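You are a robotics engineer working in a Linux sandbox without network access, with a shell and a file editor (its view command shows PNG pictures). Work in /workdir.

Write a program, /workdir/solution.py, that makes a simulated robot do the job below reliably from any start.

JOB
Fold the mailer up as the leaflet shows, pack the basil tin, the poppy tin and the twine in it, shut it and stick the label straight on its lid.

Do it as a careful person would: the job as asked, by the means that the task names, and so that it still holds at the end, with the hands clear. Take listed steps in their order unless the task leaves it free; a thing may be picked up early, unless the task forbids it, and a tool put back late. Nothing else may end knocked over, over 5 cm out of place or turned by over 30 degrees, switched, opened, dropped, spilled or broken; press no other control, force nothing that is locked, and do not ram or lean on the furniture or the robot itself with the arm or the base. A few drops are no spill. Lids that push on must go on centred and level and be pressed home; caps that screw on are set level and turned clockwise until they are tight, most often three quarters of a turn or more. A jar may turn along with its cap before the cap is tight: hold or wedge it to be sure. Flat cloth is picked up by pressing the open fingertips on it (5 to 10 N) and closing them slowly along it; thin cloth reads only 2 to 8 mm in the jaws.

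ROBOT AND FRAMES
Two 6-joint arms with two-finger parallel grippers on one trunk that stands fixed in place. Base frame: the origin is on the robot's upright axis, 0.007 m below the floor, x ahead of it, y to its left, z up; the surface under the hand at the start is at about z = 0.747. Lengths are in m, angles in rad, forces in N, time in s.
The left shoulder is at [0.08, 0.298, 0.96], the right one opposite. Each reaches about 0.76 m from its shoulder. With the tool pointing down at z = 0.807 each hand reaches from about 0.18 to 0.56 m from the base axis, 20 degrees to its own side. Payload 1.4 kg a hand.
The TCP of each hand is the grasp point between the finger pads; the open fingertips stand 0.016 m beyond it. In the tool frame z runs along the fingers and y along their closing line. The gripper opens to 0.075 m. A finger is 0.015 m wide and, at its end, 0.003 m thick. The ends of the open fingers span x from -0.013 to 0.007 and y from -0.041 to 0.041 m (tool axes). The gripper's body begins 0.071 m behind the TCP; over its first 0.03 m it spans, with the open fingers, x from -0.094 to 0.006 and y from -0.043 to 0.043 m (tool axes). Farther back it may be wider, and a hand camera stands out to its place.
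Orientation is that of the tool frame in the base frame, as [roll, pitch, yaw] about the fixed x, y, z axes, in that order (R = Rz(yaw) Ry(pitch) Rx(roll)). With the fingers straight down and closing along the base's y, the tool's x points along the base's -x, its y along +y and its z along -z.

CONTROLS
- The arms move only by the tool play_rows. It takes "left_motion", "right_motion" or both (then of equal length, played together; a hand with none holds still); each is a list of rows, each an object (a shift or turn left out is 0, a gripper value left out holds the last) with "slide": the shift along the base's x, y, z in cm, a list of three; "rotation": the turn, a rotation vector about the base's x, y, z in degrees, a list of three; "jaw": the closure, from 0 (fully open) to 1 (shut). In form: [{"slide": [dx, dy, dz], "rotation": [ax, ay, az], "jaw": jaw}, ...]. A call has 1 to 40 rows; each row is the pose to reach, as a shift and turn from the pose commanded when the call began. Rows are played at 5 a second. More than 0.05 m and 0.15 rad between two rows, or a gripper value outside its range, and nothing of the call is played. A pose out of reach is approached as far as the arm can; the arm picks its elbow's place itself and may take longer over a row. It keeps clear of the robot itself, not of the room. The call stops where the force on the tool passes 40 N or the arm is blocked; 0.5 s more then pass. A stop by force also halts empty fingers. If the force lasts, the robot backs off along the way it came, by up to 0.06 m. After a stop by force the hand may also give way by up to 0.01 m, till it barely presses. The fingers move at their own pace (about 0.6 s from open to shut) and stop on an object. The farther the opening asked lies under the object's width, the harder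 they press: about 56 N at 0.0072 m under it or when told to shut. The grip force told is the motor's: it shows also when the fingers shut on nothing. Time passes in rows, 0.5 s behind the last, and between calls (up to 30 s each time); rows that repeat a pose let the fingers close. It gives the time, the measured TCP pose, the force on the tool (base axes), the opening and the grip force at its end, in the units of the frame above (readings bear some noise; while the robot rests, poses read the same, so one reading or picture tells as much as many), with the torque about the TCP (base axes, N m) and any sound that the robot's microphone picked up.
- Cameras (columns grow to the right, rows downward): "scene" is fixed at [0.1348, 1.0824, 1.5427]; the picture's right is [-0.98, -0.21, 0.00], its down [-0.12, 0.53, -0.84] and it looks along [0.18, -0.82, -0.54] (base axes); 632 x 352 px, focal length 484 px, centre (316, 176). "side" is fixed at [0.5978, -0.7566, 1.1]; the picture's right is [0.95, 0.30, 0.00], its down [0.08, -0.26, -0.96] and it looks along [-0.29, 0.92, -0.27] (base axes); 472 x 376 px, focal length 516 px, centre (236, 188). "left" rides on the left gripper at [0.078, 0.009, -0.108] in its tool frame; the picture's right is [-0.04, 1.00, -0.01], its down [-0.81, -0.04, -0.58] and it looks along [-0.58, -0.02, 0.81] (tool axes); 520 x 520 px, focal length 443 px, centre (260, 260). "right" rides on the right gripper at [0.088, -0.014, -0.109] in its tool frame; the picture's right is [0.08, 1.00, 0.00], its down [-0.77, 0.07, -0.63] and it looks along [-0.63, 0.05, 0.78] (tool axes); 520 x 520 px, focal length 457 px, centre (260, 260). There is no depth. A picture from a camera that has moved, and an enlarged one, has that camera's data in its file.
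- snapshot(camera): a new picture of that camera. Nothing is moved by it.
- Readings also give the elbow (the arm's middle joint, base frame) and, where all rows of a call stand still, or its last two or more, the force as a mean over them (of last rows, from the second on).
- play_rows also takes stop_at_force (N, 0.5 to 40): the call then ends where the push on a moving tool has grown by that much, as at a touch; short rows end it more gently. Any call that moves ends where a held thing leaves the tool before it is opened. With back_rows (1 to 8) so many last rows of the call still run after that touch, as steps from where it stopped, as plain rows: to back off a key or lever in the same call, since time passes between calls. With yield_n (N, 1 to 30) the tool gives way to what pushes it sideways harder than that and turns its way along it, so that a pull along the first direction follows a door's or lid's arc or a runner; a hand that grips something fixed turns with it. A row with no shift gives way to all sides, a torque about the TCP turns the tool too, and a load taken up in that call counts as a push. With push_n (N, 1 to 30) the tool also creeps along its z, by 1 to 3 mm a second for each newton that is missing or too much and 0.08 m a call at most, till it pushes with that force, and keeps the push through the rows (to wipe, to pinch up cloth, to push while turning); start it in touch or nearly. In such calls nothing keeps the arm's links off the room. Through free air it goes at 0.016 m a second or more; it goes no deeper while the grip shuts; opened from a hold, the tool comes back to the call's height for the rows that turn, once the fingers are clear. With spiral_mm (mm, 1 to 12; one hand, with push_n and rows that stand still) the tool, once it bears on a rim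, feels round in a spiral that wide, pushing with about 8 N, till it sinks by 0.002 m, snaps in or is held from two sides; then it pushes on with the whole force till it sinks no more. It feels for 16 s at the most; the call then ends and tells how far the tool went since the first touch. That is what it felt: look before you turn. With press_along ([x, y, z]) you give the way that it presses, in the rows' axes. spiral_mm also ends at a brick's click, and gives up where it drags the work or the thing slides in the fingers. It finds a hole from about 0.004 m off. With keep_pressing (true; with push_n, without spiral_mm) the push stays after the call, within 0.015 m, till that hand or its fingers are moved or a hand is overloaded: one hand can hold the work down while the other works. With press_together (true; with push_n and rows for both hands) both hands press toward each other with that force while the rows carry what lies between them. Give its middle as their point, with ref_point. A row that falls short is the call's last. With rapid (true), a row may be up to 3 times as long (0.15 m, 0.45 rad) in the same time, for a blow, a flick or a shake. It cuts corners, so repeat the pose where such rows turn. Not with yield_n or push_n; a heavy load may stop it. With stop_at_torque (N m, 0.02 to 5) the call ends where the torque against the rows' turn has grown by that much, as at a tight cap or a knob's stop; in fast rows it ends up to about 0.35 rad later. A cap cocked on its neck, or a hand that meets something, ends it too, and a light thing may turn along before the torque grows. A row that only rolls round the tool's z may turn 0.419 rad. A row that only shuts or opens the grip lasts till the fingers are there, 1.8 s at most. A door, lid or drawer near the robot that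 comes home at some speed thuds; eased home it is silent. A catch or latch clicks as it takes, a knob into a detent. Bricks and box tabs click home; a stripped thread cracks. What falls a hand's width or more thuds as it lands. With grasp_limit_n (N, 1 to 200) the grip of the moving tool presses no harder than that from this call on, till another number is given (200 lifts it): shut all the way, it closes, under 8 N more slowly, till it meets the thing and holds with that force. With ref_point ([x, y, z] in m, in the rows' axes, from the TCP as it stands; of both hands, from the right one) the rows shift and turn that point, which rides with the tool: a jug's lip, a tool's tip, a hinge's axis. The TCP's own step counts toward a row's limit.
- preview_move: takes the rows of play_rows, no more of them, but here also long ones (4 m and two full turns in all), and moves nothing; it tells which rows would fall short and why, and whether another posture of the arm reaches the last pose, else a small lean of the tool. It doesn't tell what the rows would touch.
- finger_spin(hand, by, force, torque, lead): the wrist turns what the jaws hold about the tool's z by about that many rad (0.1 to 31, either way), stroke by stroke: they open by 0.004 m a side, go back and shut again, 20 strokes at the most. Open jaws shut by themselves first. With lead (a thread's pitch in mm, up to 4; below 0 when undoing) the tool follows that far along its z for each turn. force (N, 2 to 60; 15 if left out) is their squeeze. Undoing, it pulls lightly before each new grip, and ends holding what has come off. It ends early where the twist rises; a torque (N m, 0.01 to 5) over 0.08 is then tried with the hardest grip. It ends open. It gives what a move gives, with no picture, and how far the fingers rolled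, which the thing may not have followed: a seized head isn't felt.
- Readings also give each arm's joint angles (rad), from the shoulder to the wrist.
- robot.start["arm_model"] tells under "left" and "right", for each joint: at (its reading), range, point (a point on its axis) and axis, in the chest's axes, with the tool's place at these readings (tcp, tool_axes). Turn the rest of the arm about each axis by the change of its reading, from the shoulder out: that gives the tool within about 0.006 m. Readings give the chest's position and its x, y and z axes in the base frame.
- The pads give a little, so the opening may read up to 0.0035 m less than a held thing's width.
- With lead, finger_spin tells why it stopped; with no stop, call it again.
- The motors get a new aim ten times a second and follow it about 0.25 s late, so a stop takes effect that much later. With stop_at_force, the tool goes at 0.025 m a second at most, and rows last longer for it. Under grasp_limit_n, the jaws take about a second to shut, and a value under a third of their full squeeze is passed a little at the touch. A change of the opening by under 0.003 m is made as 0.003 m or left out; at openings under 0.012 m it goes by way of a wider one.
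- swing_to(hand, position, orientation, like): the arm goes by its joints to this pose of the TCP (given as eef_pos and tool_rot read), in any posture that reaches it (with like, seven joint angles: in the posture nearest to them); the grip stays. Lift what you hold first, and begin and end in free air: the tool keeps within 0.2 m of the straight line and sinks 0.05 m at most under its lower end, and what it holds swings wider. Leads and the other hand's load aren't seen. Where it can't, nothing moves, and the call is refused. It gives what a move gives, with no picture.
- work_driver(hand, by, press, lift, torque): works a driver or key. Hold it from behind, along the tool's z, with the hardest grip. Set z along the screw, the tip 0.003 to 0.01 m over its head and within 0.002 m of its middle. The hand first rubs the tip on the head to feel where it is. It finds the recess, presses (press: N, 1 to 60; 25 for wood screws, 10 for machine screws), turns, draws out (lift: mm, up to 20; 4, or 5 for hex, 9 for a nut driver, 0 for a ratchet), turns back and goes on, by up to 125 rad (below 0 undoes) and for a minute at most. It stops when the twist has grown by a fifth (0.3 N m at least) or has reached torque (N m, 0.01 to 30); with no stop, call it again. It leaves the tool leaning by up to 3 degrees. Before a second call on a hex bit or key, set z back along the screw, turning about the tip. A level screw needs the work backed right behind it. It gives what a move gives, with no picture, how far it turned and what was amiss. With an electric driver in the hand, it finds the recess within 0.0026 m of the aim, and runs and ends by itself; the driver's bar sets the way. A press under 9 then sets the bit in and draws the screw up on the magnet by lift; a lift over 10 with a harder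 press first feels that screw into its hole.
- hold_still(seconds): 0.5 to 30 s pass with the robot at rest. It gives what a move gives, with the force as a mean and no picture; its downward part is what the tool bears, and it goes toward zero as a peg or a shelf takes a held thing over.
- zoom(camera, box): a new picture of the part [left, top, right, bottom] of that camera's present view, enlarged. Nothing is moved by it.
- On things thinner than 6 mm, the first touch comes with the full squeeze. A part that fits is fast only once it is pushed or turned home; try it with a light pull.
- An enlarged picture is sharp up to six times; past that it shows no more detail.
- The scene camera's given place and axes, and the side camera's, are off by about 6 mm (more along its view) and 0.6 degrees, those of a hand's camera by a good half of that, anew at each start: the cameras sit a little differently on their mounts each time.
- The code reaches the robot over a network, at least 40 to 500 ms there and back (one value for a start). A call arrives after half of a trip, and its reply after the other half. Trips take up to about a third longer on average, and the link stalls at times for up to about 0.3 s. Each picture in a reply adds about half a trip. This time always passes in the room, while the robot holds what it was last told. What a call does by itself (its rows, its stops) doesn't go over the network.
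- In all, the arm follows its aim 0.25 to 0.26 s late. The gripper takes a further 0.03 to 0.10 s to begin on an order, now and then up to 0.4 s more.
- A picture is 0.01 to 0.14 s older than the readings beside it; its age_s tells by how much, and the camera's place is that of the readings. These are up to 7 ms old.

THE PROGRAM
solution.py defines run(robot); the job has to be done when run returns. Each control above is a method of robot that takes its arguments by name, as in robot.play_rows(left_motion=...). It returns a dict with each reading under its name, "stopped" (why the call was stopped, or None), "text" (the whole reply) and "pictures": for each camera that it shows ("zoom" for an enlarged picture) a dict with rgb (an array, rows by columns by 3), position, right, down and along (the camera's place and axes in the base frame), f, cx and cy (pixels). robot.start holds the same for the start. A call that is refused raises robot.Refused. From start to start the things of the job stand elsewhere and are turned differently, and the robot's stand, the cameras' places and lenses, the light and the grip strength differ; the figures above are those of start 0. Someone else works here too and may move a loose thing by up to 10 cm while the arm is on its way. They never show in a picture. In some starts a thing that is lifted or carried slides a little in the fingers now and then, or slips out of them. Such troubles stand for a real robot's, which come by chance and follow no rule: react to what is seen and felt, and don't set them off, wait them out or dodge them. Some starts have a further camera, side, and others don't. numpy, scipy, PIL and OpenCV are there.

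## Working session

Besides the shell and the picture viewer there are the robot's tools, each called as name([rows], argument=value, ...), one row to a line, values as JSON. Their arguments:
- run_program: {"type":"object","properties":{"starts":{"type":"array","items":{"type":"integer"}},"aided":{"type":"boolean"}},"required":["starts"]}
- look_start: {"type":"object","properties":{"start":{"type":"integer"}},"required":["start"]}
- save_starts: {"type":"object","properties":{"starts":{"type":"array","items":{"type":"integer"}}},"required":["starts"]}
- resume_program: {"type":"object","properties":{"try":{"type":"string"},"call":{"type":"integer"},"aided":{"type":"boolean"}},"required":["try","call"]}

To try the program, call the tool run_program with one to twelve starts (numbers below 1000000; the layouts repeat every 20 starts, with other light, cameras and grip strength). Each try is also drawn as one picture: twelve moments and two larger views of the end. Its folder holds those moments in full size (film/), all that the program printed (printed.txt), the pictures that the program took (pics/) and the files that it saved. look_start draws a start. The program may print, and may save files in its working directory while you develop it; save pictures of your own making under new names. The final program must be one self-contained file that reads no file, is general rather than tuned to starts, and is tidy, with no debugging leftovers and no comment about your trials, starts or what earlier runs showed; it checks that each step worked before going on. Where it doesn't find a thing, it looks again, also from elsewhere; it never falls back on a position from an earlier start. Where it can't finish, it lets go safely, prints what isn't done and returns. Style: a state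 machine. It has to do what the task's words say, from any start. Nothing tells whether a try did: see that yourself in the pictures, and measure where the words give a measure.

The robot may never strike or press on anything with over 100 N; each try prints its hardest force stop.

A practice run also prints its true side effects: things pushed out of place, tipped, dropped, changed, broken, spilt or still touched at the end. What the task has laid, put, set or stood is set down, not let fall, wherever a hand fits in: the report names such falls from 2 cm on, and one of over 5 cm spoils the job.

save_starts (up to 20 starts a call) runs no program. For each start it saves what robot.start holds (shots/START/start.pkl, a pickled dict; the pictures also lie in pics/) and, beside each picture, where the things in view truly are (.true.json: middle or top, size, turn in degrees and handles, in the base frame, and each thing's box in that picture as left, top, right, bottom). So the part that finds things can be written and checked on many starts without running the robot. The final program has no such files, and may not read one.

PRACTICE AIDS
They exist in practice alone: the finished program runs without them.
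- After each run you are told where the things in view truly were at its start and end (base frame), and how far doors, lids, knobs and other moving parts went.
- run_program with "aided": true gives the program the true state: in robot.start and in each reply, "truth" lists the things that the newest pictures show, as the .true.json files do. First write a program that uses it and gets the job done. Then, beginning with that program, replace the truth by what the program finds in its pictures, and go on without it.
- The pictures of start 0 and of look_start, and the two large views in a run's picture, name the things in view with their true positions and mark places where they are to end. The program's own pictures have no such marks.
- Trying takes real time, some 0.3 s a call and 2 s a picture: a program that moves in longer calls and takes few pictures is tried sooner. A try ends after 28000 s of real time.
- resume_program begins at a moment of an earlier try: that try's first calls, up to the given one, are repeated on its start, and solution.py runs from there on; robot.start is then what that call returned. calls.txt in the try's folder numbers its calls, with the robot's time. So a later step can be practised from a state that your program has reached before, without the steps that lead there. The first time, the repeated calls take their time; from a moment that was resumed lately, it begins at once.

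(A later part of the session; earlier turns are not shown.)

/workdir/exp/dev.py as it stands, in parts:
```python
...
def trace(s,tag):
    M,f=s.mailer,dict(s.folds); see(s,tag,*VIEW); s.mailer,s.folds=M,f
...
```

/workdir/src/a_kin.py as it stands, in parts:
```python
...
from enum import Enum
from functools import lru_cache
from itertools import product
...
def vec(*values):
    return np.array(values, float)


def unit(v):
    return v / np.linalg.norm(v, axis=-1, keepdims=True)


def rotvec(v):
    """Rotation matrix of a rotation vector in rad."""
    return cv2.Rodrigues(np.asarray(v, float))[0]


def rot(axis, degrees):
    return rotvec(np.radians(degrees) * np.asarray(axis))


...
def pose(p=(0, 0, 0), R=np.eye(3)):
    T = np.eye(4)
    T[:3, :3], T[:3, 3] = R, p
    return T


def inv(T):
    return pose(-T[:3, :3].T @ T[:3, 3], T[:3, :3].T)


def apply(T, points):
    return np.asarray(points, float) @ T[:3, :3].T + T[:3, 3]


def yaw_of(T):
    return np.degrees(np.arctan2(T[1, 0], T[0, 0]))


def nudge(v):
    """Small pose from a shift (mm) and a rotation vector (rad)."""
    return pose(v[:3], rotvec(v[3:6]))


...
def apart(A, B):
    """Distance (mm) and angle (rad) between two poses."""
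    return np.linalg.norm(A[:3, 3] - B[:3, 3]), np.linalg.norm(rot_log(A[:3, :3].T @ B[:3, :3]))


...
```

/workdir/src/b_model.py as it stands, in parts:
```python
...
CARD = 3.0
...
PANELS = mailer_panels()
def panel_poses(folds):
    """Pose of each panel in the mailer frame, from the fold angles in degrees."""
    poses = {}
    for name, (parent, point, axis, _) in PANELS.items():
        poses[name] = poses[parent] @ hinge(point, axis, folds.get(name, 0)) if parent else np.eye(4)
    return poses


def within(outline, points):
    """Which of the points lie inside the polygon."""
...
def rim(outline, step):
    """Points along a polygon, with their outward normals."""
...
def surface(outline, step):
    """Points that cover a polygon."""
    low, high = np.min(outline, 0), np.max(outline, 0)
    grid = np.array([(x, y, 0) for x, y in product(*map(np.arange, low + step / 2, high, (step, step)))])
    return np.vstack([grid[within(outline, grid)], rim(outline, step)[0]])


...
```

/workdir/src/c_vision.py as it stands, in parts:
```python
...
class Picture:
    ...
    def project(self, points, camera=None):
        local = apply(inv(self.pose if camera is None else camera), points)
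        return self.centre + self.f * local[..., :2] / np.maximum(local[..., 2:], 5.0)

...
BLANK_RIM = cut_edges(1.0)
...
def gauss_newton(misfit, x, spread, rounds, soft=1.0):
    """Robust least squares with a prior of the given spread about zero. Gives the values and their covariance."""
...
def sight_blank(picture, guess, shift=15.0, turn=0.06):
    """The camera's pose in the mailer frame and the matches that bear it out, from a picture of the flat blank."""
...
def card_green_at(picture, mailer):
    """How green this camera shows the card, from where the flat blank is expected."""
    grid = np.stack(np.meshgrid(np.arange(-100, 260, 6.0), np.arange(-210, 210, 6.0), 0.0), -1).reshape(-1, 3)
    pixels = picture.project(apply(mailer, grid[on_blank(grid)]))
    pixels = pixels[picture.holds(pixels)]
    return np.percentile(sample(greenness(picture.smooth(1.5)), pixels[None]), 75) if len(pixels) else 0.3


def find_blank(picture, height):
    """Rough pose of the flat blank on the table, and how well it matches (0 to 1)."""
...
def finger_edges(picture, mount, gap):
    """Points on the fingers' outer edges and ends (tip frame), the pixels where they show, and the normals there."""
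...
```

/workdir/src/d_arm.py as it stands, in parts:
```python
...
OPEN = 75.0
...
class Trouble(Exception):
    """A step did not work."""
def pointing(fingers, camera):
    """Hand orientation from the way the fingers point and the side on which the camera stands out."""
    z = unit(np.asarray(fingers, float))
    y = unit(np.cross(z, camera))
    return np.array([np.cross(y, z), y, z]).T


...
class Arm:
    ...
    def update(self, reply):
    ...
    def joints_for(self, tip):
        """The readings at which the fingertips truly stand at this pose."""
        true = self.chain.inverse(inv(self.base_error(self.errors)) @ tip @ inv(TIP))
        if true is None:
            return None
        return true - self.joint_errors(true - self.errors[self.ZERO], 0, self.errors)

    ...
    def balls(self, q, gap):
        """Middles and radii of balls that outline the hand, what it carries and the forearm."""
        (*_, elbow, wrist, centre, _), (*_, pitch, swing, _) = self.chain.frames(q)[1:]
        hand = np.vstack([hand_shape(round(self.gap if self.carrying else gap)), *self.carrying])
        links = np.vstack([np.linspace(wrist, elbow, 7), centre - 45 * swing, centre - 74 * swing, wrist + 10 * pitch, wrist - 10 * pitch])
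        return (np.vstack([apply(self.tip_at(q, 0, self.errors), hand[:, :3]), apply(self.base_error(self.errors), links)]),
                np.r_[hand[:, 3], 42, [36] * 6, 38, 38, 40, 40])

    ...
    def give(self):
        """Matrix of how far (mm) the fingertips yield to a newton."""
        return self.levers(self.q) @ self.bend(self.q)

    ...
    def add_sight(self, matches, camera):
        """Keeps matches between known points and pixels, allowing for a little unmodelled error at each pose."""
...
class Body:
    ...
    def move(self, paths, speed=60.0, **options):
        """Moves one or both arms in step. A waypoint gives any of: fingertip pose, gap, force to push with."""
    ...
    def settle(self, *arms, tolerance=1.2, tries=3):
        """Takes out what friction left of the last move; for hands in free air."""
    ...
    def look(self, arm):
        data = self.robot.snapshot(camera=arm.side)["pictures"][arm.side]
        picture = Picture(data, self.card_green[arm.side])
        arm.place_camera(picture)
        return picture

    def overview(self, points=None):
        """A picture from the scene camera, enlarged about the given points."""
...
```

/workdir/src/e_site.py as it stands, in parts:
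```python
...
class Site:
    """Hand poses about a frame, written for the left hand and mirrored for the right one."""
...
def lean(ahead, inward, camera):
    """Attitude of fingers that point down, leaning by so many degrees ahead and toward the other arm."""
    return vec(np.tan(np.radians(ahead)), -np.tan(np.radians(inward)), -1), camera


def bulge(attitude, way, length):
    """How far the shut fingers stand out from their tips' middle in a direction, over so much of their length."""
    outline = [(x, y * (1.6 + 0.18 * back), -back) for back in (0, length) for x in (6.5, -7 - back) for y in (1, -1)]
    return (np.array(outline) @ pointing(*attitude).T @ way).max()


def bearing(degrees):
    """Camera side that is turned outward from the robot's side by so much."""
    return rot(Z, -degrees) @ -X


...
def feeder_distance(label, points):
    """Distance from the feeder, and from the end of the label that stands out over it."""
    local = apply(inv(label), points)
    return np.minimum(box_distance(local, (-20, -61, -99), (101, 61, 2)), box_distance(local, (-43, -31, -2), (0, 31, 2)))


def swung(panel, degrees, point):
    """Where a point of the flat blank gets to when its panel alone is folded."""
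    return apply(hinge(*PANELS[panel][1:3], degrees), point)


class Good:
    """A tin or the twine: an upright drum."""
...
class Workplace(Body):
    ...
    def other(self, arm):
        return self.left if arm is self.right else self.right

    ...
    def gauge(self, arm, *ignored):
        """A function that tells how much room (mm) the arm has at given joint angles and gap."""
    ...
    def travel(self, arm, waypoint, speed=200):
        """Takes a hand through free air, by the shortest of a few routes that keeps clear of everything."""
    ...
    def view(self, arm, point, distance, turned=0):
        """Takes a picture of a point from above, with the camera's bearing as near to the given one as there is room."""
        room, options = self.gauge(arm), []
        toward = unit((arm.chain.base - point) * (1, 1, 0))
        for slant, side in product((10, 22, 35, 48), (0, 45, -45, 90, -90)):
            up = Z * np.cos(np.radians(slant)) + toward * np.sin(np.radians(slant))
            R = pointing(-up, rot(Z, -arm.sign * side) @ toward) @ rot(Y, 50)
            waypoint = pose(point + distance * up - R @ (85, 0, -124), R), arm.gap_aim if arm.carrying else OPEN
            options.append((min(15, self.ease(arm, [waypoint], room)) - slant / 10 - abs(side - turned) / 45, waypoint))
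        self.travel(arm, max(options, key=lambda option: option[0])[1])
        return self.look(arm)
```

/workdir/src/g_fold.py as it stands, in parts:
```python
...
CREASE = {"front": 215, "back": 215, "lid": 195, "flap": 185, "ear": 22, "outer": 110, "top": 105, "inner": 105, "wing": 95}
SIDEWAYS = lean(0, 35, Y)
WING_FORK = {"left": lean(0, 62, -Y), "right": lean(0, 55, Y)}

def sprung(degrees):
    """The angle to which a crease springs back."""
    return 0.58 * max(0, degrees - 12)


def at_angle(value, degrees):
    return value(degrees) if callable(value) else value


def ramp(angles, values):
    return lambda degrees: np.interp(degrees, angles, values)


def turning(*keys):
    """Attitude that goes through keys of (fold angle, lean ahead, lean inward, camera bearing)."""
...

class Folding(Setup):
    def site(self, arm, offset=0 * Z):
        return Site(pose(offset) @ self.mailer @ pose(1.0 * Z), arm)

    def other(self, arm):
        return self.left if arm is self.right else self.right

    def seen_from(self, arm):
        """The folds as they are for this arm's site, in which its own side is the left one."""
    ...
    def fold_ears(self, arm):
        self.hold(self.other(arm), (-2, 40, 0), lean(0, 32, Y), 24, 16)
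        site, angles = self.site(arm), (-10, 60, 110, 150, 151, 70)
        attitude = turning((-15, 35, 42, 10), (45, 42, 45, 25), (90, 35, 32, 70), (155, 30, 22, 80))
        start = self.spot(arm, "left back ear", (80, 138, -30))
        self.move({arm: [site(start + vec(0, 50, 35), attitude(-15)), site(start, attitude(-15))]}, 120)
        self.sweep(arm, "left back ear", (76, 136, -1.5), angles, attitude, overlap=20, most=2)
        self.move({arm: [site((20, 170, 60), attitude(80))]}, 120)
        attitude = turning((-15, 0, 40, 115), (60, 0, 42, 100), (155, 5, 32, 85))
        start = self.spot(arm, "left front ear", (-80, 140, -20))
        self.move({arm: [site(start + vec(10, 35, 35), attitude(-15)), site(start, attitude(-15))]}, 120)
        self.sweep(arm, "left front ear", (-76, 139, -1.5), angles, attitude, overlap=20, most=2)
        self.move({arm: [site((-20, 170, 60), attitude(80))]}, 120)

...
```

View /workdir/v/a.png

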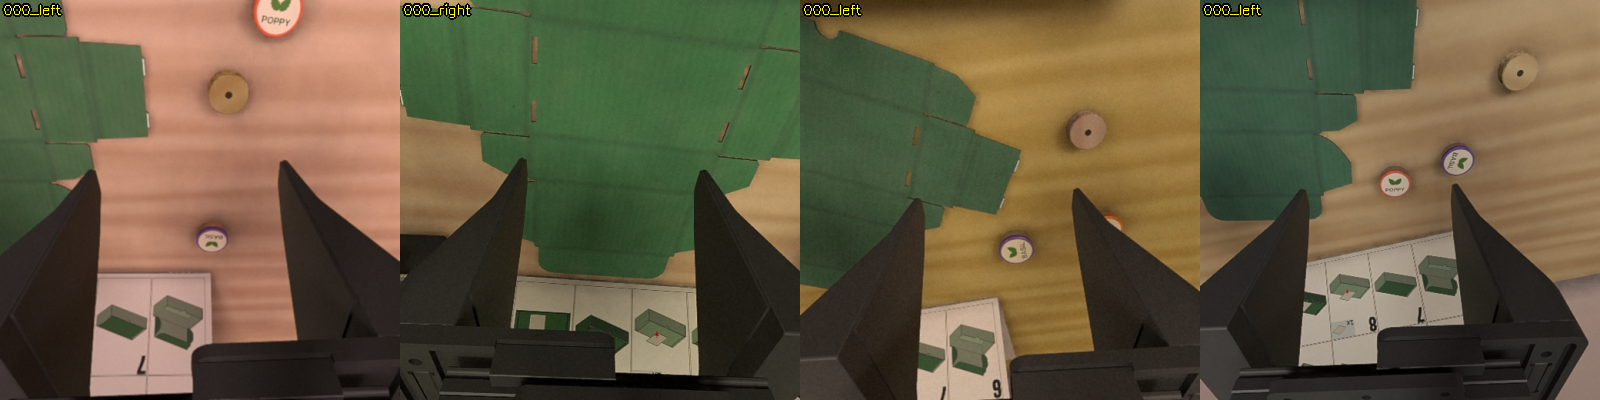

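```bash
cd /workdir && sed -i 's/@ rot(Y, 50)/@ rot(Y, 24)/' src/e_site.py && cat > src/f_job.py <<'E'
# ---------------------------------------------------------- finding things

# Views of the blank: fingertip place, lean ahead and inward, camera bearing, gap.
CALIBRATION_VIEWS = [((30, 80, 170), 10, 0, 0, OPEN), ((40, 90, 130), 0, 0, 0, 0), ((30, 130, 80), 0, 45, 70, 0),
                     ((60, 130, 70), 10, 35, -40, OPEN), ((0, 120, 70), 0, 0, -60, 0), ((-40, 110, 60), 0, 0, 90, 0),
                     ((-40, 40, 70), 25, 20, 40, 0), ((130, 100, 80), 35, 10, 20, 0), ((150, 90, 90), 0, 15, 120, 0),
                     ((40, 110, 80), -25, 35, 120, 0)]
GOODS = "basil tin", "poppy tin", "twine"


class Seeing(Workplace):
    def withdraw(self):
        for arm in self.arms:
            self.travel(arm, self.rest(arm))

    def find_mailer(self):
        self.move({arm: [self.rest(arm)] for arm in self.arms}, 200)
        self.mailer, score = find_blank(self.overview(), 742.0)
        picture = self.overview(apply(self.mailer, 1.15 * BLANK_RIM[0]))
        picture.card_green = self.card_green["scene"] = card_green_at(picture, self.mailer)
        camera, _, (points, pixels, normals), share = sight_blank(picture, inv(self.mailer) @ picture.pose, 30, 0.03)

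        def level(v):
            return self.mailer @ pose(v[:3], rotvec(v[3] * Z))

        def misfit(v):
            return np.sum((picture.project(apply(level(v), points), picture.told @ nudge(v[4:])) - pixels) * normals, 1)

        spread = np.r_[50, 50, 15, 0.2, [4] * 3, [0.007] * 3]
        v, _ = gauss_newton(misfit, np.zeros(10), spread, 3, 100)
        v, _ = gauss_newton(misfit, v, spread, 3)
        self.mailer, self.scene_error = level(v), nudge(v[4:])
        self.trace(f'scene {score:.2f} {share:.2f} {len(points)}')

    def calibrate(self, arm, views):
        """Learns the errors of an arm's readings from pictures of the flat blank."""
        out = []
        for point, ahead, inward, side, gap in views:
            waypoint = self.site(arm)(point, lean(ahead, inward, bearing(side)), gap)
            if self.ease(arm, [waypoint], self.gauge(arm)) < 8:
                out += ['-']
                continue
            self.travel(arm, waypoint)
            picture = self.look(arm)
            if not arm.sights:
                picture.card_green = self.card_green[arm.side] = card_green_at(picture, self.mailer)
            if len(arm.fingers) < 4:
                arm.fingers.append(finger_edges(picture, arm.mount @ nudge(arm.errors[arm.MOUNT]), arm.gap))
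            sight = sight_blank(picture, inv(self.mailer) @ picture.pose)
            if sight and sight[3] > 0.5:
                points, pixels, normals = sight[2]
                arm.add_sight((apply(self.mailer, points), pixels, normals), self.mailer @ sight[0])
                arm.calibrate()
            out += ['%.1f' % apart(self.mailer @ sight[0] @ inv(arm.mount @ nudge(arm.errors[arm.MOUNT])), arm.tip)[0] if sight and sight[3] > 0.5 else 'x']
        self.trace(arm.side[0] + ' cal ' + ' '.join(out))

    def find_things(self, attempt):
        self.find_mailer()
        for arm, find in (self.right, self.find_feeder), (self.left, self.find_goods):
            self.calibrate(arm, CALIBRATION_VIEWS[:2])
            find()
            self.calibrate(arm, CALIBRATION_VIEWS[2:8])
            self.travel(arm, self.rest(arm))

    def outlook(self, arm):
        return self.site(arm)((-45, 150, 185), lean(12, 8, Y), OPEN)

    def survey(self):
        """Measures the mailer's place and folds; hands that hold nothing go where they see it well."""
        for arm in self.arms:
            if not arm.push.any() and not arm.carrying:
                self.travel(arm, self.outlook(arm))
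        self.measure([self.look(arm) for arm in self.arms])

    def find_feeder(self):
        for place in (170, -280, 74), (50, -380, 74), (280, -380, 74):
            self.spot_label(self.view(self.right, self.mailer[:3, 3] + place, 380))
            if self.feeder is not None:
                return
        raise Trouble("the label is not to be seen")

    def find_goods(self, names=GOODS):
        for place in (150, 290, 0), (-20, 300, 0), (300, 330, 0), (120, 440, 0):
            self.spot_goods(self.view(self.left, self.mailer[:3, 3] + place, 430))
            if all(name in self.goods for name in names):
                return
        raise Trouble("not to be seen: " + ", ".join(name for name in names if name not in self.goods))


E
python3 - <<'E'
s=open('/workdir/src/g_fold.py').read()
head=s[:s.index('class Folding')]
body='''class Folding(Seeing):
    def seen_from(self, arm):
        """The folds as they are for this arm's site, in which its own side is the left one."""
        swap = {"left": arm.side, "right": self.other(arm).side}
        return {name: self.folds[" ".join(swap.get(word, word) for word in name.split())] for name in PANELS}

    def spot(self, arm, panel, point, **folds):
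        return apply(panel_poses({**self.seen_from(arm), **folds})[panel], point)

    def work(self, arm, path, speed=30, **options):
        """Moves one hand while the other, if it holds the mailer down, pushes back as hard."""
        holder, paths, push = self.other(arm), {arm: path}, arm.push
        if holder.push[2] < -5:
            paths[holder] = []
            for waypoint in path:
                push = next((part for part in waypoint if np.ndim(part) == 1), push)
                paths[holder].append(vec(*(-0.7 * push[:2]), holder.push[2]))
        self.move(paths, speed, **options)

    def hold(self, arm, point, attitudes, gap, press):
        """Presses the mailer down at a point, in the first attitude that there is room for."""
        site, room = self.site(arm), self.gauge(arm, "card")
        attitude = max(attitudes, key=lambda attitude: min(12, self.ease(arm, [site(point, attitude, gap)], room)))
        self.travel(arm, site(point + 20 * Z, attitude, gap))
        self.move({arm: [site(point + 3 * Z, attitude, gap), -press * Z]}, 50)

    def release(self, arm, lift=25):
        self.move({arm: [0 * Z, arm.goal @ pose(lift * Z / arm.goal[2, 2])]}, 100)

    def sweep(self, arm, crease, point, angles, attitude, gap=0, finger=None, along=0, panel=None, most=5, offset=0 * Z,
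              overlap=0):
        """Carries a fingertip round a crease, pushing as hard as the crease needs, and harder where it falls short."""
        site, folds, name = self.site(arm, offset), self.seen_from(arm), crease.replace("left", arm.side)
        _, pivot, axis, _ = PANELS[crease]
        rest, extra = sprung(folds[crease]) if arm.push.any() else folds[crease], 0.0
        out = ''
        for first, last in zip(angles, angles[1:]):
            path, self.planned = [], []
            for degrees in np.linspace(first, last, 2 + int(abs(last - first) / 12))[1:]:
                poses = panel_poses({**folds, crease: degrees})
                tip = apply(poses[panel or crease], at_angle(point, degrees))
                turn = poses[crease][:3, :3] @ axis
                way = np.cross(turn, tip - apply(poses[crease], pivot))
                load = np.interp(degrees, (rest, max(rest, 0) / 0.58 + 12), (0, 1))
                if crease in ("front", "back"):
                    load *= np.interp(degrees, (131, 140), (1, 1.5))
                push = CREASE[crease.split()[-1]] * load / np.linalg.norm(way) + extra * min(1, 3 * load)
                force = push * unit(way) + at_angle(along, degrees) * np.cross(turn, unit(way)) * (last > first)
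                if overlap:
                    tip = tip - unit(way) * bulge(at_angle(attitude, degrees), unit(way), overlap)
                path.append(site(tip, at_angle(attitude, degrees), at_angle(gap, degrees), finger) + site.force(*force))
                self.planned.append({**self.folds, name: max(rest, degrees)})
            self.work(arm, path)
            self.folds[name], rest = max(rest, last), max(rest, sprung(last))
            way = site.force(*unit(way))[0]
            short = arm.short() @ way
            extra = np.clip(extra + short / (way @ arm.give() @ way), -1, most)
            out += ' %d:%.1f/%.0f' % (last, push, short)
            self.glance('%s %d' % (name, last))
        self.trace(name + out)

    def drag(self, goal):
        """Slides the mailer over the table under the open fingertips of both hands."""
        places = {}
        for arm in self.right, self.left:
            room, still, options = self.gauge(arm, "card"), self.gauge(arm, "card", "arm"), []
            for (panel, point), attitude in product(HANDHOLDS, (SIDEWAYS, lean(0, 8, Y), lean(18, 8, Y), lean(5, 20, -X))):
                if abs(self.spot(arm, panel, point)[2]) < 12:
                    start, end = (Site(mailer, arm)(point, attitude, 60) for mailer in (self.mailer, goal))
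                    options.append((min(15, self.ease(arm, [start], room), self.ease(arm, [end], still)), point, attitude))
            _, point, attitude = max(options, key=lambda option: option[0])
            places[arm] = Site(np.eye(4), arm)(point + 2 * Z, attitude)[0]
            self.travel(arm, (self.mailer @ pose(20 * Z) @ places[arm], 60))
        self.move({arm: [self.mailer @ place, -3.5 * Z] for arm, place in places.items()}, 40)
        pulls = {arm: 3 * unit(((goal - self.mailer) @ place)[:3, 3] + 1e-6) for arm, place in places.items()}
        self.planned = None
        self.mailer = goal
        self.move({arm: [(goal @ place, pulls[arm] - 3.5 * Z), -3.5 * Z] for arm, place in places.items()}, 40)
        self.trace('dragged %s' % [arm.short().round() for arm in self.arms])
        self.move({arm: [0 * Z, goal @ pose(25 * Z) @ place] for arm, place in places.items()}, 100)

    def pry(self, arm, crease, edge, attitude, gap, push, angles):
        """Lifts a flat panel off the table by pushing the outer finger against its cut edge."""
        out = np.cross(Z, PANELS[crease][2])
        site = self.site(arm)
        self.travel(arm, site(edge + 6 * out + 20 * Z, attitude(0), gap, out))
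        self.move({arm: [site(edge + 5 * out, attitude(0), gap, out), -2 * Z]}, 30)
        offset = -arm.short() * Z
        site = self.site(arm, offset)
        self.work(arm, [site(edge, attitude(0), gap, out) + site.force(*(-push * out - 2 * Z)), site.force(*(-push * out))])
        across = site.force(*out)[0]
        self.trace('pry z %.1f edge %.1f' % (offset[2], across @ arm.short()))
        self.sweep(arm, crease, edge, angles, attitude, gap, out, push, None, 1, offset - across * (across @ arm.short()))
        slid = across @ arm.short()
        self.trace('pry slid %.1f' % slid)
        self.work(arm, [(0 * Z,), self.site(arm)(edge + 9 * out + 28 * Z, attitude(0), gap, out)], 60)
        return slid < 10

    def raise_front(self, attempt):
        arm, holder, y = self.right, self.left, 30 + 6 * (attempt % 3)
        self.hold(holder, (24, 45, 0), [lean(0, 38, -X)], 0, 23)
        if self.folds["front"] > 7 or self.pry(arm, "front", vec(-108.7, y, 0), lambda a: lean(10 - 0.5 * a, 0, Y), 40,
                                              (10, 12, 8.5)[attempt % 3], (0, 7, 14, 21, 28, 35, 44)):
            rest = self.folds["front"] = min(self.folds["front"], 75) if self.folds["front"] != 44 else 12
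            attitude, depth = lean(15, 10, Y), 11

            def point(degrees):
                slant = np.radians(min(90, degrees + 15))
                return -108.7 + depth * np.sin(slant), y, -1.5 - depth * np.cos(slant)

            start = np.maximum(swung("front", rest, (-116, y, -9)), (-200, 0, 3))
            self.travel(arm, self.site(arm)(start + vec(-2, 0, 25), attitude, 30, -X))
            self.move({arm: [self.site(arm)(start, attitude, 30, -X)]}, 60)
            angles = [rest + 2, rest + 3] + [a for a in (40, 70, 100, 125, 140, 152) if a > rest + 15] + [70]
            self.sweep(arm, "front", point, angles, attitude, 30, -X, along=ramp((25, 60, 130, 160), (5, 1.5, 1.5, 0)))
            self.work(arm, [self.site(arm)((-80, y, 80), attitude, 30, -X) + (0 * Z,)], 100)
        self.release(holder)

    def lift_back(self, attempt):
        """Starts the back wall's fold: a finger slides under the lid by way of its left wing."""
        def fork(degrees):
            return lean(0, 66, rot(Y, -np.clip(degrees - 5, 0, 85)) @ -X)

        arm, holder, lower, gap = self.left, self.right, X - Z, ramp((0, 60), (70, 30))
        if self.folds["left wing"] < 9:
            self.hold(holder, (130, 50, 0), [lean(0, 30, Y), lean(10, 20, Y), lean(10, 10, Y)], OPEN, 14)
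            self.pry(arm, "left wing", vec(168, 139.3, 0), lambda a: lean(14, 12 - 0.5 * a, -X), 30,
                     (6, 7.5, 5)[attempt % 3], (0, 15, 28, 42))
            self.folds["left wing"] = 15
            self.release(holder)
            return
        self.hold(holder, (-5, 25, 0), [lean(0, 30, Y)], 40, 20)
        site = self.site(arm)
        self.travel(arm, site((155, 160, 30), fork(0), 70, lower))
        self.move({arm: [site((155, 160, 12), fork(0), 70, lower), site((155, 150, 0), fork(0), 70, lower), -1.5 * Z]}, 30)
        self.work(arm, [site((155, 72, 0), fork(0), 70, lower) + site.force(0, -3, -1.5)], 40)
        self.trace('under %s' % arm.short().round())
        self.sweep(arm, "back", (155, 72, -11), (8, 25, 50, 78, 35), fork, gap, lower, most=2)
        self.work(arm, [site(swung("back", 35, (155, 165, -11)), fork(35), gap(35), lower) + (0 * Z,)], 100)
        self.release(holder)

    def raise_back(self, attempt):
        arm, holder, hook, rest = self.left, self.right, lean(0, 62, -X), self.folds["back"]
        self.hold(holder, (0, 188, 0), [lean(0, 40, Y), lean(0, 28, Y), lean(0, 18, Y)], OPEN, 22)
        site = self.site(arm)
        self.travel(arm, site(swung("back", rest - 8, (145, 170, -10)), hook))
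        self.move({arm: [site(swung("back", rest - 8, (145, 76, -10)), hook)]}, 100)
        angles = [rest - 6] + [a for a in (60, 90, 115, 132, 142, 143) if a > rest + 10] + [75]
        self.sweep(arm, "back", (145, 76, -8), angles, hook, along=ramp((30, 60, 130, 160), (0, 1, 1, 0)), most=3)
        self.work(arm, [site(swung("back", 72, (145, 170, -8)), hook) + (0 * Z,)], 80)
        self.release(holder)

    def fold_ears(self, arm):
        holder, site, folds = self.other(arm), self.site(arm), self.seen_from(arm)
        self.hold(holder, (-2, 40, 0), [lean(0, 32, Y)], 24, 16)
        for ear, start, above, point, attitude in (
                ("left back ear", (80, 138, -30), (0, 50, 35), (76, 136, -1.5),
                 turning((-15, 35, 42, 10), (45, 42, 45, 25), (90, 35, 32, 70), (155, 30, 22, 80))),
                ("left front ear", (-80, 140, -20), (10, 35, 35), (-76, 139, -1.5),
                 turning((-15, 0, 40, 115), (60, 0, 42, 100), (155, 5, 32, 85)))):
            if folds[ear] < EAR_IN:
                first, start = folds[ear] - 10, self.spot(arm, ear, start)
                self.travel(arm, site(start + above, attitude(first - 5)))
                self.move({arm: [site(start, attitude(first - 5))]}, 100)
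                angles = [first] + [a for a in (60, 110, 150, 151) if a > first + 25] + [70]
                self.sweep(arm, ear, point, angles, attitude, overlap=20, most=2)
                self.work(arm, [site((np.sign(point[0]) * 20, 170, 60), attitude(80)) + (0 * Z,)], 120)
        self.release(holder)

    def right_front(self, attempt):
        arm, holder = self.left, self.right
        site, attitude = self.site(arm), lean(20, 42, Y)
        self.hold(holder, (-2, 40, 0), [lean(0, 32, Y)], 24, 16)
        self.travel(arm, site((-100, 90, 80), attitude))
        self.move({arm: [site(self.spot(arm, "front", (-98, 78, -18)), attitude)]}, 100)
        self.sweep(arm, "front", (-92, 78, -1.5), (self.folds["front"] - 10, 101, 102, 70), attitude, overlap=15, most=2)
        self.work(arm, [site((-95, 95, 90), attitude) + (0 * Z,)], 120)
        self.release(holder)

    def lid_grip(self, arm, degrees, lift=0):
        turn = rot(Y, 90 - degrees)
        return self.site(arm)(swung("back", degrees, (203, 48, 0)) + lift * Z, [turn @ way for way in lean(0, 32, Y)])

    def take_lid(self, arm):
        """Stands the lid upright and takes it by its top, so as to hold the mailer by it."""
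        site, attitude, holder = self.site(arm), lean(0, 32, Y), self.other(arm)
        if self.folds[holder.side + " outer"] < 10:
            self.hold(holder, (0, 188, 0), [SIDEWAYS, lean(0, 15, Y)], OPEN, 14)
        start = self.spot(arm, "flap", (245, 55, -20))
        self.travel(arm, site(start + 45 * Z, attitude, 50, X))
        self.move({arm: [site(start, attitude, 50, X)]}, 100)
        if self.folds["back"] < 85:
            self.sweep(arm, "back", (245, 55, -1.5), (self.folds["back"], 90), attitude, ramp((70, 90), (50, 16)), X,
                       panel="flap", most=1)
        self.work(arm, [(0 * Z,), site((54, 48, 149), attitude, arm.gap_aim)], 60)
        self.move({arm: [0.0] * 4 + [-4 * Z]}, grasp_limit_n=40)
        self.folds.update(back=90, lid=0)
        self.trace('lid gap %.1f' % arm.gap)
        if holder.push.any():
            self.release(holder)

    def leave_lid(self, arm):
        self.move({arm: [self.lid_grip(arm, 86), 0 * Z, 50.0, self.lid_grip(arm, 86, 90) + (50.0,)]}, 120)

    def roll_side(self, arm, leaning):
        site, holder = self.site(arm), self.other(arm)
        attitude = turning((10, 20, 48, 0), (60, 30, 42, 0), (90, 34, 30, 0))
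        self.travel(arm, site((0, 250, 30), attitude(0)))
        self.move({arm: [site((0, 240, 4), attitude(0)), site((0, 192, 4), attitude(0))],
                   holder: [self.lid_grip(holder, 88, 72) + (0 * Z,), 0.0]}, 60)
        self.glance('lifted')
        self.move({arm: [site((0, 192, 22), attitude(0)) + site.force(0, 0, 1), 0.0, 0.0],
                   holder: [self.lid_grip(holder, 88), -6 * Z, self.lid_grip(holder, leaning)]}, 50)
        self.folds["back"] = leaning
        self.glance('lowered')
        self.sweep(arm, "left outer", (0, 192, -1.5), (14, 40, 65, 92), attitude, ramp((35, 85), (0, 54)), -Y, 0, "left inner", 2)
        self.folds[arm.side + " outer"] = 90
        point, attitude = (-4, 206, -1.5), turning((0, 34, 30, 0), (80, 34, 5, 0))
        self.sweep(arm, "left top", point, (0, 60), attitude, 54, -Y, panel="left inner", most=2)
        self.move({holder: [self.lid_grip(holder, 89)]}, 40)
        self.folds["back"] = 89
        self.sweep(arm, "left top", point, (60, 90), attitude, 54, -Y, panel="left inner", most=2)
        self.sweep(arm, "left inner", point, (0, 30, 60), turning((0, 34, 5, 0), (40, 34, 0, 0)),
                   lambda a: 12 + 43 * np.cos(np.radians(a)), -Y, most=2)

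    def click_side(self, arm):
        site, attitude, upright = self.site(arm), lean(34, 0, -X), lean(10, 15, Y)
        self.heard = ""
        self.move({arm: [site((0, 89, 9), attitude, 32) + (-5 * Z,), 0 * Z]}, 30, grasp_limit_n=200)
        self.glance('low')
        self.move({arm: [site((0, 100, 10), attitude, 9.7), 9.7, 9.7, site((0, 100, 5), attitude, 9.7) + (-6 * Z,)]}, 30)
        self.folds.update({arm.side + " top": 85, arm.side + " inner": 96})
        self.trace('pinched %.1f %s' % (arm.gap, arm.short().round()))
        self.work(arm, [(30.0,), (0 * Z,), site((-20, 100, 85), attitude, 30), site((-10, 110, 85), upright, 40)], 80)
        for y in (95, 91, 99):
            self.move({arm: [site((0, y, 68), upright, 40)]}, 80)
            self.settle(arm)
            self.move({arm: [site((0, y, 60), upright, 40), -20 * Z, 40.0, 40.0, 0 * Z, site((0, y, 70), upright, 40)]}, 60)
            if self.heard.count("click") >= 2:
                break
        self.move({arm: [site((-10, 120, 90), upright, 40)]}, 120)

    def close_side(self, arm):
        holder = self.other(arm)
        self.take_lid(holder)
        self.survey()
        self.roll_side(arm, 78 if self.folds[holder.side + " outer"] < 45 else 87)
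        self.click_side(arm)
        self.leave_lid(holder)

    def fold_wing(self, arm):
        site, attitude, rest = self.site(arm), WING_FORK[arm.side], self.folds[arm.side + " wing"]
        start = self.spot(arm, "left wing", (164, 127, -16))
        self.travel(arm, site(start + vec(0, 45, 20), attitude))
        self.move({arm: [site(start, attitude)]}, 100)
        self.sweep(arm, "left wing", (164, 126, -3), [rest - 10] + [a for a in (45, 90) if a > rest + 15] + [135], attitude,
                   lambda a: max(0, 38 * np.sin(np.radians(a)) + a / 11), -X, most=2)
        self.work(arm, [site((50, 62, 110), attitude, 11) + (0 * Z,), (11.0,)])
        self.folds[arm.side + " wing"] = 165
        self.trace('pinched %.1f' % arm.gap)

    def leave_wing(self, arm):
        site, attitude = self.site(arm), WING_FORK[arm.side]
        self.folds[arm.side + " wing"] = 92
        self.move({arm: [site((40, 72, 110), attitude, 44) + (0 * Z,), site((38, 105, 112), attitude, 50)]}, 40)
        self.move({arm: [site((30, 170, 140), attitude, 50)]}, 120)

    def fold_flap(self, arm):
        site = self.site(arm)

        def attitude(degrees):
            return [rot(Y, np.interp(degrees, (0, 100), (-5, 22))) @ way for way in lean(0, 40, Y)]

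        start = self.spot(arm, "flap", (252, 25, -16))
        self.move({arm: [site(start + 35 * Z, attitude(0)), site(start, attitude(0))]}, 100)
        self.sweep(arm, "flap", (251, 25, -3), (-15, 18, 32, 48, 65, 85, 105), attitude, ramp((0, 60, 105), (0, 45, 52)), -X,
                   along=ramp((40, 90), (-1, 1)), most=4, offset=site.force(-7, 0, 0)[0])

    def straddle(self, arm, lid, flap, wider=0):
        """Waypoint with one fingertip on the flap and the other on the lid."""
        turn = rot(Y, 22 - lid)
        front = self.spot(arm, "flap", (248, 25, -3), lid=lid, flap=flap)
        gap = (self.spot(arm, "lid", (213, 25, -3), lid=lid) - front) @ rot(Y, -lid) @ X / np.cos(np.radians(22))
        attitude = [rot(Y, np.interp(lid, (0, 63, 70, 78), (22, -41, -43, -8))) @ way for way in lean(0, 40, Y)]
        return self.site(arm)(front + gap * turn @ X, attitude, gap + wider, X)

    def lower_lid(self, arm):
        site = self.site(arm)

        def step(lid, flap=118):
            along = np.interp(lid, (20, 62), (4.4, 2.5))
            across = (np.interp(lid, (0, 12), (0, CREASE["lid"])) - 25 - 17 * along) / 80
            return self.straddle(arm, lid, flap) + site.force(*rot(Y, -lid) @ (-across, 0, -along))

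        self.move({arm: [step(4, 106), step(10, 112)]}, 30)
        for lid in (20, 40, 55, 70):
            self.folds.update(lid=lid, flap=118)
            self.move({arm: [step(lid - 7), step(lid)]}, 30)
            self.glance('lid %d %s' % (lid, arm.short().round()))
        for lid, press, wider in (73, 3.5, 0), (78, 4.5, 0), (86, 6, 20), (90, 12, 20):
            self.move({arm: [self.straddle(arm, lid, 118, wider) + (-press * Z,)] * 2}, 50)
            self.glance('lid %d %s' % (lid, arm.short().round()))
        self.folds.update(lid=91, flap=89)
        self.release(arm, 40)

    def bend_right_wing(self, attempt):
        self.take_lid(self.left)
        self.survey()
        self.fold_wing(self.right)
        self.leave_wing(self.right)
        self.leave_lid(self.left)

    def shut_lid(self, attempt):
        left, right = self.arms
        self.take_lid(right)
        self.survey()
        self.fold_wing(left)
        self.move({left: [self.site(left)((51, 62, 110), WING_FORK["left"], 0), 0.0, 0.0, -6 * Z]}, grasp_limit_n=40)
        self.folds["left wing"] = 172
        self.move({right: [0 * Z, 30.0, self.lid_grip(right, 89, 85) + (30.0,)]}, 100)
        self.measure([self.look(right)])
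        self.fold_flap(right)
        self.leave_wing(left)
        self.lower_lid(right)


'''
head=head.replace('WING_FORK =','HANDHOLDS = ("left inner", vec(0, 188, 0)), ("left outer", vec(0, 140, 0)), ("lid", vec(160, 60, 0))\nEAR_IN = 68\nWING_FORK =')
open('/workdir/src/g_fold.py','w').write(head+body)
E
cat > src/h_pack.py <<'E'
# ---------------------------------------------------- packing and labelling

# Where each thing goes in the mailer, and how far the fingers lean there to pass between the front wall and the lid.
BERTHS = {"basil tin": (vec(11, -46, 0), 43), "poppy tin": (vec(11, 46, 0), 43), "twine": (vec(-19, 0, 0), 27)}
LABEL_PLACE = pose((0, -17, 54.8))


class Packing(Folding):
    def grip(self, foot, tilt, heading, lift=0.0):
        """Fingertip pose for a drum that stands on this point."""
        turn = rot(Z, heading)
        return pose(foot + turn @ (tilt / 7, 0, 5 + tilt / 18 + lift), turn @ pointing(*lean(tilt, 0, -X)))

    def best_grip(self, name, foot, tilts):
        """The easiest grip of a thing at this point: its ease, tilt and heading."""
        arm, room, options = self.left, self.gauge(self.left, name), []
        for tilt, heading in product(tilts, range(-135, 136, 15)):
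            waypoints = [(self.grip(foot, tilt, heading, lift), OPEN) for lift in (0, 40)]
            ease = min(15, self.ease(arm, waypoints, room))
            if ease > -20:
                points, radii = arm.balls(arm.joints_for(waypoints[0][0]), OPEN)
                ahead = (points[:, 0] + radii - 0.3 * (points[:, 2] - self.table)).max()
                ease = min(ease, max(600, foot[0] + 45) - ahead)
            options.append((ease - abs(heading) / 30, ease, tilt, heading))
        return max(options, key=lambda option: option[0])[1:]

    def foot(self, name):
        return vec(*self.goods[name].top[:2], self.table)

    def find_again(self, name):
        """Looks at a thing from near by, and further afield if it has gone."""
        for _ in range(2):
            if name not in self.goods:
                self.find_goods([name])
            picture = self.view(self.left, self.goods[name].top, 230)
            del self.goods[name]
            self.spot_goods(picture)
            if name in self.goods:
                return
        raise Trouble(f"the {name} is not to be seen")

    def pick_up(self, name, tilt, heading):
        arm, foot, radius = self.left, self.foot(name), self.goods[name].radius
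        self.travel(arm, (self.grip(foot, tilt, heading, 40), OPEN))
        self.move({arm: [self.grip(foot, tilt, heading, 18)]})
        self.settle(arm, tolerance=2)
        self.move({arm: [self.grip(foot, tilt, heading)]}, 40)
        self.settle(arm, tolerance=2, tries=2)
        self.move({arm: [0.0] * 4}, grasp_limit_n=20)
        self.trace(f'{name} tilt {tilt} heading {heading} gap {arm.gap:.1f} of {2 * radius:.1f} short {arm.short().round()}')
        self.glance('gripped')
        if not -9 < arm.gap - 2 * radius < 5:
            self.move({arm: [OPEN, OPEN, self.grip(foot, tilt, heading, 40)]})
            raise Trouble(f"the fingers missed the {name}")
        del self.goods[name]
        around = [foot + rot(Z, degrees) @ (radius - 10, 0, 10) for degrees in range(0, 360, 60)]
        arm.carrying = [(*point, 10) for point in apply(inv(arm.goal), around)]
        self.move({arm: [self.grip(foot, tilt, heading, 35)]})

    def set_down(self, name, foot, tilt, heading, height):
        arm = self.left
        self.travel(arm, (self.grip(foot, tilt, heading, height), 0.0), 120)
        self.settle(arm, tolerance=2)
        width, arm.carrying = arm.gap, []
        if width < 25:
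            raise Trouble(f"the {name} slipped out of the fingers")
        self.move({arm: [self.grip(foot, tilt, heading, 8)]}, 50)
        self.settle(arm, tolerance=2, tries=1)
        self.move({arm: [self.grip(foot, tilt, heading), -1.5 * Z]}, 30)
        self.trace(f'{name} down, short {arm.short().round()}')
        self.glance('down')
        self.goods[name] = Good(foot + 20 * Z, width / 2 + 1)
        self.move({arm: [0 * Z] + [width + 7] * 3}, grasp_limit_n=200)
        self.move({arm: [self.grip(foot, tilt, heading, height)]})

    def park(self, name, zones):
        """Moves a thing to a free place outside the zones, where it is easy to take again."""
        self.find_again(name)
        ease, tilt, heading = self.best_grip(name, self.foot(name), (20, 35, 45, 5))
        others = [good for other, good in self.goods.items() if other != name]
        places = [vec(x, y, self.table) for x, y in product(range(350, 561, 35), range(250, 581, 30))]
        for place in sorted(places, key=lambda place: place[1] + 0.3 * abs(place[0] - 470)):
            around = place + 35 * rim([(1, 0), (0, 1), (-1, 0), (0, -1)], 0.7)[1]
            if any(within(zone, around).any() for zone in zones) or any(good.distance(place[None]) < 65 for good in others):
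                continue
            there, later = (self.best_grip(name, place, [t]) for t in (tilt, BERTHS[name][1]))
            if min(ease, there[0], later[0]) > 0:
                self.pick_up(name, tilt, heading)
                return self.set_down(name, place, *there[1:], 35)
        raise Trouble(f"the {name} can't be moved aside ({ease})")

    def packed(self, name):
        return name in self.goods and np.all(np.abs(apply(inv(self.mailer), self.goods[name].top)) < (45, 85, 50))

    def pack(self, name):
        berth, tilt = BERTHS[name]
        self.travel(self.right, self.rest(self.right))
        self.find_again(name)
        ease, _, heading = self.best_grip(name, self.foot(name), [tilt])
        if ease < 2:
            return self.park(name, [apply(self.mailer, LEFT_ROOM)[:, :2]])
        self.pick_up(name, tilt, heading)
        self.set_down(name, apply(self.mailer, berth + CARD / 2 * Z), tilt, yaw_of(self.mailer), 70)
        self.find_again(name)

    def label_grip(self, label, swivel, x, z):
        """Fingertip pose at the near end of a label, with the jaws above and below it."""
        return label @ pose((x, 0, z), rot(Y, 32) @ rot(Z, swivel) @ pointing(X, -Y))

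    def take_label(self):
        arm, target = self.right, self.mailer @ LABEL_PLACE
        self.spot_label(self.view(arm, self.feeder[:3, 3], 230))
        room, label = self.gauge(arm, "feeder"), self.feeder
        stations = (label, -70, 60), (label, -70, 15), (label, -31, 1), (label, -15, 70), (target, -14, 55), (target, -26, 22)
        swivel = max(range(-40, 41, 10), key=lambda swivel: min(12, self.ease(
            arm, [(self.label_grip(frame, swivel, x, z), 24) for frame, x, z in stations], room)) - abs(swivel) / 10)
        at = partial(self.label_grip, label, swivel)
        self.travel(arm, (at(-70, 40), 40.0))
        self.move({arm: [at(-70, 15), (at(-52, 1), 24.0)]})
        self.settle(arm)
        self.move({arm: [at(-31, 1)]}, 40)
        self.settle(arm)
        self.move({arm: [12.0, (at(-31, 3), 6.0), (at(-31, 5), 0.0), 0.0, 0.0]}, grasp_limit_n=40)
        self.trace(f'label swivel {swivel} gap {arm.gap:.1f}')
        self.move({arm: [at(x, z) for x, z in ((-30, 8), (-27, 20), (-20, 35), (-15, 55), (-15, 80))]}, 20)
        arm.carrying = [(*apply(inv(at(0, 0)) @ label, rot(Y, 38) @ (x, y, 0)), 12) for x, y in product((20, 62), (-18, 18))]
        return swivel

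    def stick_label(self, attempt):
        arm, helper = self.right, self.left
        target = self.mailer @ LABEL_PLACE
        at, site = partial(self.label_grip, target, self.take_label()), Site(target, helper)
        self.travel(arm, (at(-15, 75), 0.0), 120)
        self.settle(arm)
        self.check_label(self.look(helper))
        for x, z in (-15, 55), (-15, 41), (-22, 26), (-27, 10):
            self.move({arm: [at(x, z)]}, 25)
            self.settle(arm, tries=2)
        arm.carrying = []
        self.move({helper: [site((18, 60, 90), SIDEWAYS, 30), site((20, 0, 15), SIDEWAYS, 30)]}, 150)
        self.move({helper: [site((20, 0, 3), SIDEWAYS, 30), -10 * Z]}, 30)
        self.move({arm: [8.0, 8.0]})
        self.move({arm: [at(-34, 10), at(-43, 12), at(-60, 25)]}, 20)
        self.travel(arm, self.rest(arm))
        self.release(helper, 10)
        for x, y in product((0, -30, 30), (-16, 16)):
            above = site((x, y, 12), lean(0, 12, Y))
            self.move({helper: [above, site((x, y, 3), lean(0, 12, Y)), -10 * Z, 0 * Z, above]}, 80)
        self.release(helper)
        self.labelled = True


E
cat > src/i_main.py <<'E'
# ------------------------------------------------------- the state machine

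# The table room that the hands need beside the mailer while they fold it.
LEFT_ROOM = np.array([(-150, 0, 0), (-150, 200, 0), (-95, 275, 0), (260, 275, 0), (280, 0, 0)])
RIGHT_ROOM = np.array([(-150, 0, 0), (-150, -400, 0), (20, -400, 0), (70, -250, 0), (110, -150, 0), (110, 0, 0)])


class Step(Enum):
    FIND = "finding the things"
    CLEAR = "making room beside the blank"
    SQUARE = "laying the blank square"
    FRONT = "raising the front wall"
    LIFT = "lifting the lid off the table"
    BACK = "raising the back wall"
    ADVANCE = "sliding the mailer ahead"
    LEFT_EARS = "folding the left ears in"
    RIGHT_EARS = "folding the right ears in"
    LEFT_SIDE = "closing the left side"
    RIGHT_SIDE = "closing the right side"
    BASIL = "packing the basil tin"
    POPPY = "packing the poppy tin"
    TWINE = "packing the twine"
    WING = "folding the lid's right wing in"
    SHUT = "shutting the lid"
    LABEL = "sticking the label on"
    DONE = "done"


class Job(Packing):
    def __init__(self, robot):
        super().__init__(robot)
        self.stations, self.labelled = None, False

    def choose_stations(self):
        """Where the mailer is to lie for raising its walls, and where for the rest."""
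        x, y, z = self.mailer[:3, 3]
        feeder = apply(self.feeder, surface([(-43, -30), (-20, -60), (100, -60), (100, 60), (-20, 60), (-43, 30)], 10))
        options = []
        for side, yaw in product(range(-40, 161, 10), (0, -5, -10, -15)):
            first = pose((np.clip(x - abs(side - y) / 2, 330, 362), side, z), rot(Z, yaw))
            second = pose((372, side, z), rot(Z, yaw))
            crowding = within(RIGHT_ROOM[:, :2], apply(inv(second), feeder)).sum()
            crowding += max(0, 12 - feeder_distance(self.feeder, apply(first, BLANK_RIM[0])).min())
            options.append((30 * crowding + abs(side - np.clip(y, -20, 40)) + 5 * abs(yaw), first, second))
        self.stations = min(options, key=lambda option: option[0])[1:]

    def find(self, attempt):
        self.find_things(attempt)
        self.choose_stations()

    def zones(self):
        """Outlines on the table that the blank and the left hand will pass over."""
        card = np.vstack([apply(mailer, BLANK_RIM[0][::10]) for mailer in (self.mailer, self.stations[0])])
        return [cv2.convexHull(card[:, :2].astype(np.float32))[:, 0]] + [apply(T, LEFT_ROOM)[:, :2] for T in self.stations]

    def in_the_way(self):
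        ring = np.array([rot(Z, degrees) @ X for degrees in range(0, 360, 30)])
        names = [name for name, good in self.goods.items()
                 if any(within(zone, good.top + good.radius * ring).any() for zone in self.zones())]
        return sorted(names, key=lambda name: -self.best_grip(name, self.foot(name), (20, 45))[0])

    def lies_at(self, station, reach):
        distance, angle = apart(self.mailer, station)
        return distance < reach and np.degrees(angle) < 4

    def square(self, attempt):
        if not self.lies_at(self.stations[0], 14):
            self.drag(self.stations[0])
            self.survey()
        if self.lies_at(self.stations[0], 14):
            for arm in self.arms:
                self.travel(self.other(arm), self.rest(self.other(arm)))
                self.calibrate(arm, CALIBRATION_VIEWS[1:])
            self.squared = True

    squared = False

    def closed(self, side):
        outer, top, inner = (self.folds[f"{side} {part}"] for part in ("outer", "top", "inner"))
        return outer > 80 and outer + top + inner > 255

    def ears_in(self, side):
        return min(self.folds[side + " front ear"], self.folds[side + " back ear"]) >= EAR_IN

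    def plan(self):
        """For each step: what does it, what shows that it is done, and how often it may be tried."""
        left, right, folds = self.left, self.right, self.folds
        return {
            Step.FIND: (self.find, lambda: self.stations, 3),
            Step.CLEAR: (lambda _: self.park(self.in_the_way()[0], self.zones()), lambda: not self.in_the_way(), 8),
            Step.SQUARE: (self.square, lambda: self.squared, 5),
            Step.FRONT: (self.raise_front, lambda: folds["front"] > 62, 8),
            Step.LIFT: (self.lift_back, lambda: folds["back"] > 20, 9),
            Step.BACK: (self.raise_back, lambda: folds["back"] > 65, 4),
            Step.ADVANCE: (lambda _: self.drag(self.stations[1]), lambda: self.lies_at(self.stations[1], 12), 4),
            Step.LEFT_EARS: (lambda _: self.fold_ears(left), lambda: self.ears_in("left"), 4),
            Step.RIGHT_EARS: (lambda _: self.fold_ears(right), lambda: self.ears_in("right"), 4),
            Step.LEFT_SIDE: (lambda _: self.close_side(left), lambda: self.closed("left"), 1),
            Step.RIGHT_SIDE: (lambda _: self.close_side(right), lambda: self.closed("right"), 1),
            **{step: (lambda _, name=name: self.pack(name), partial(self.packed, name), 5)
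               for step, name in zip((Step.BASIL, Step.POPPY, Step.TWINE), GOODS)},
            Step.WING: (self.bend_right_wing, lambda: folds["right wing"] > 80, 2),
            Step.SHUT: (self.shut_lid, lambda: folds["back"] + folds["lid"] > 174, 1),
            Step.LABEL: (self.stick_label, lambda: self.labelled, 1),
        }

    def let_go(self):
        """Stops pressing, opens the fingers and draws them back."""
        for arm in self.arms:
            arm.carrying = []
            self.move({arm: [0 * Z, min(OPEN, arm.gap + 16)]})
        for arm in self.arms:
            self.travel(arm, self.rest(arm))

    def run(self, step=Step.FIND):
        steps, attempts = list(Step), Counter()
        while step is not Step.DONE:
            act, done, limit = self.plan()[step]
            if done():
                step = steps[steps.index(step) + 1]
            elif attempts[step] == limit:
                print("Not done:", "; ".join(later.value for later in steps[steps.index(step):-1]))
                break
            else:
                self.checkpoint(step, attempts[step])
                try:
                    act(attempts[step])
                    if step is not Step.FIND and step is not Step.CLEAR:
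                        self.survey()
                except (Trouble, self.robot.Refused) as trouble:
                    print(f"Trouble in {step.value}: {trouble}")
                    self.let_go()
                    self.survey()
                attempts[step] += 1
        self.let_go()


def run(robot):
    Job(robot).run()
E
sed -i 's/from functools import lru_cache/from functools import lru_cache, partial/' src/a_kin.py
```

```text
(no output)
```

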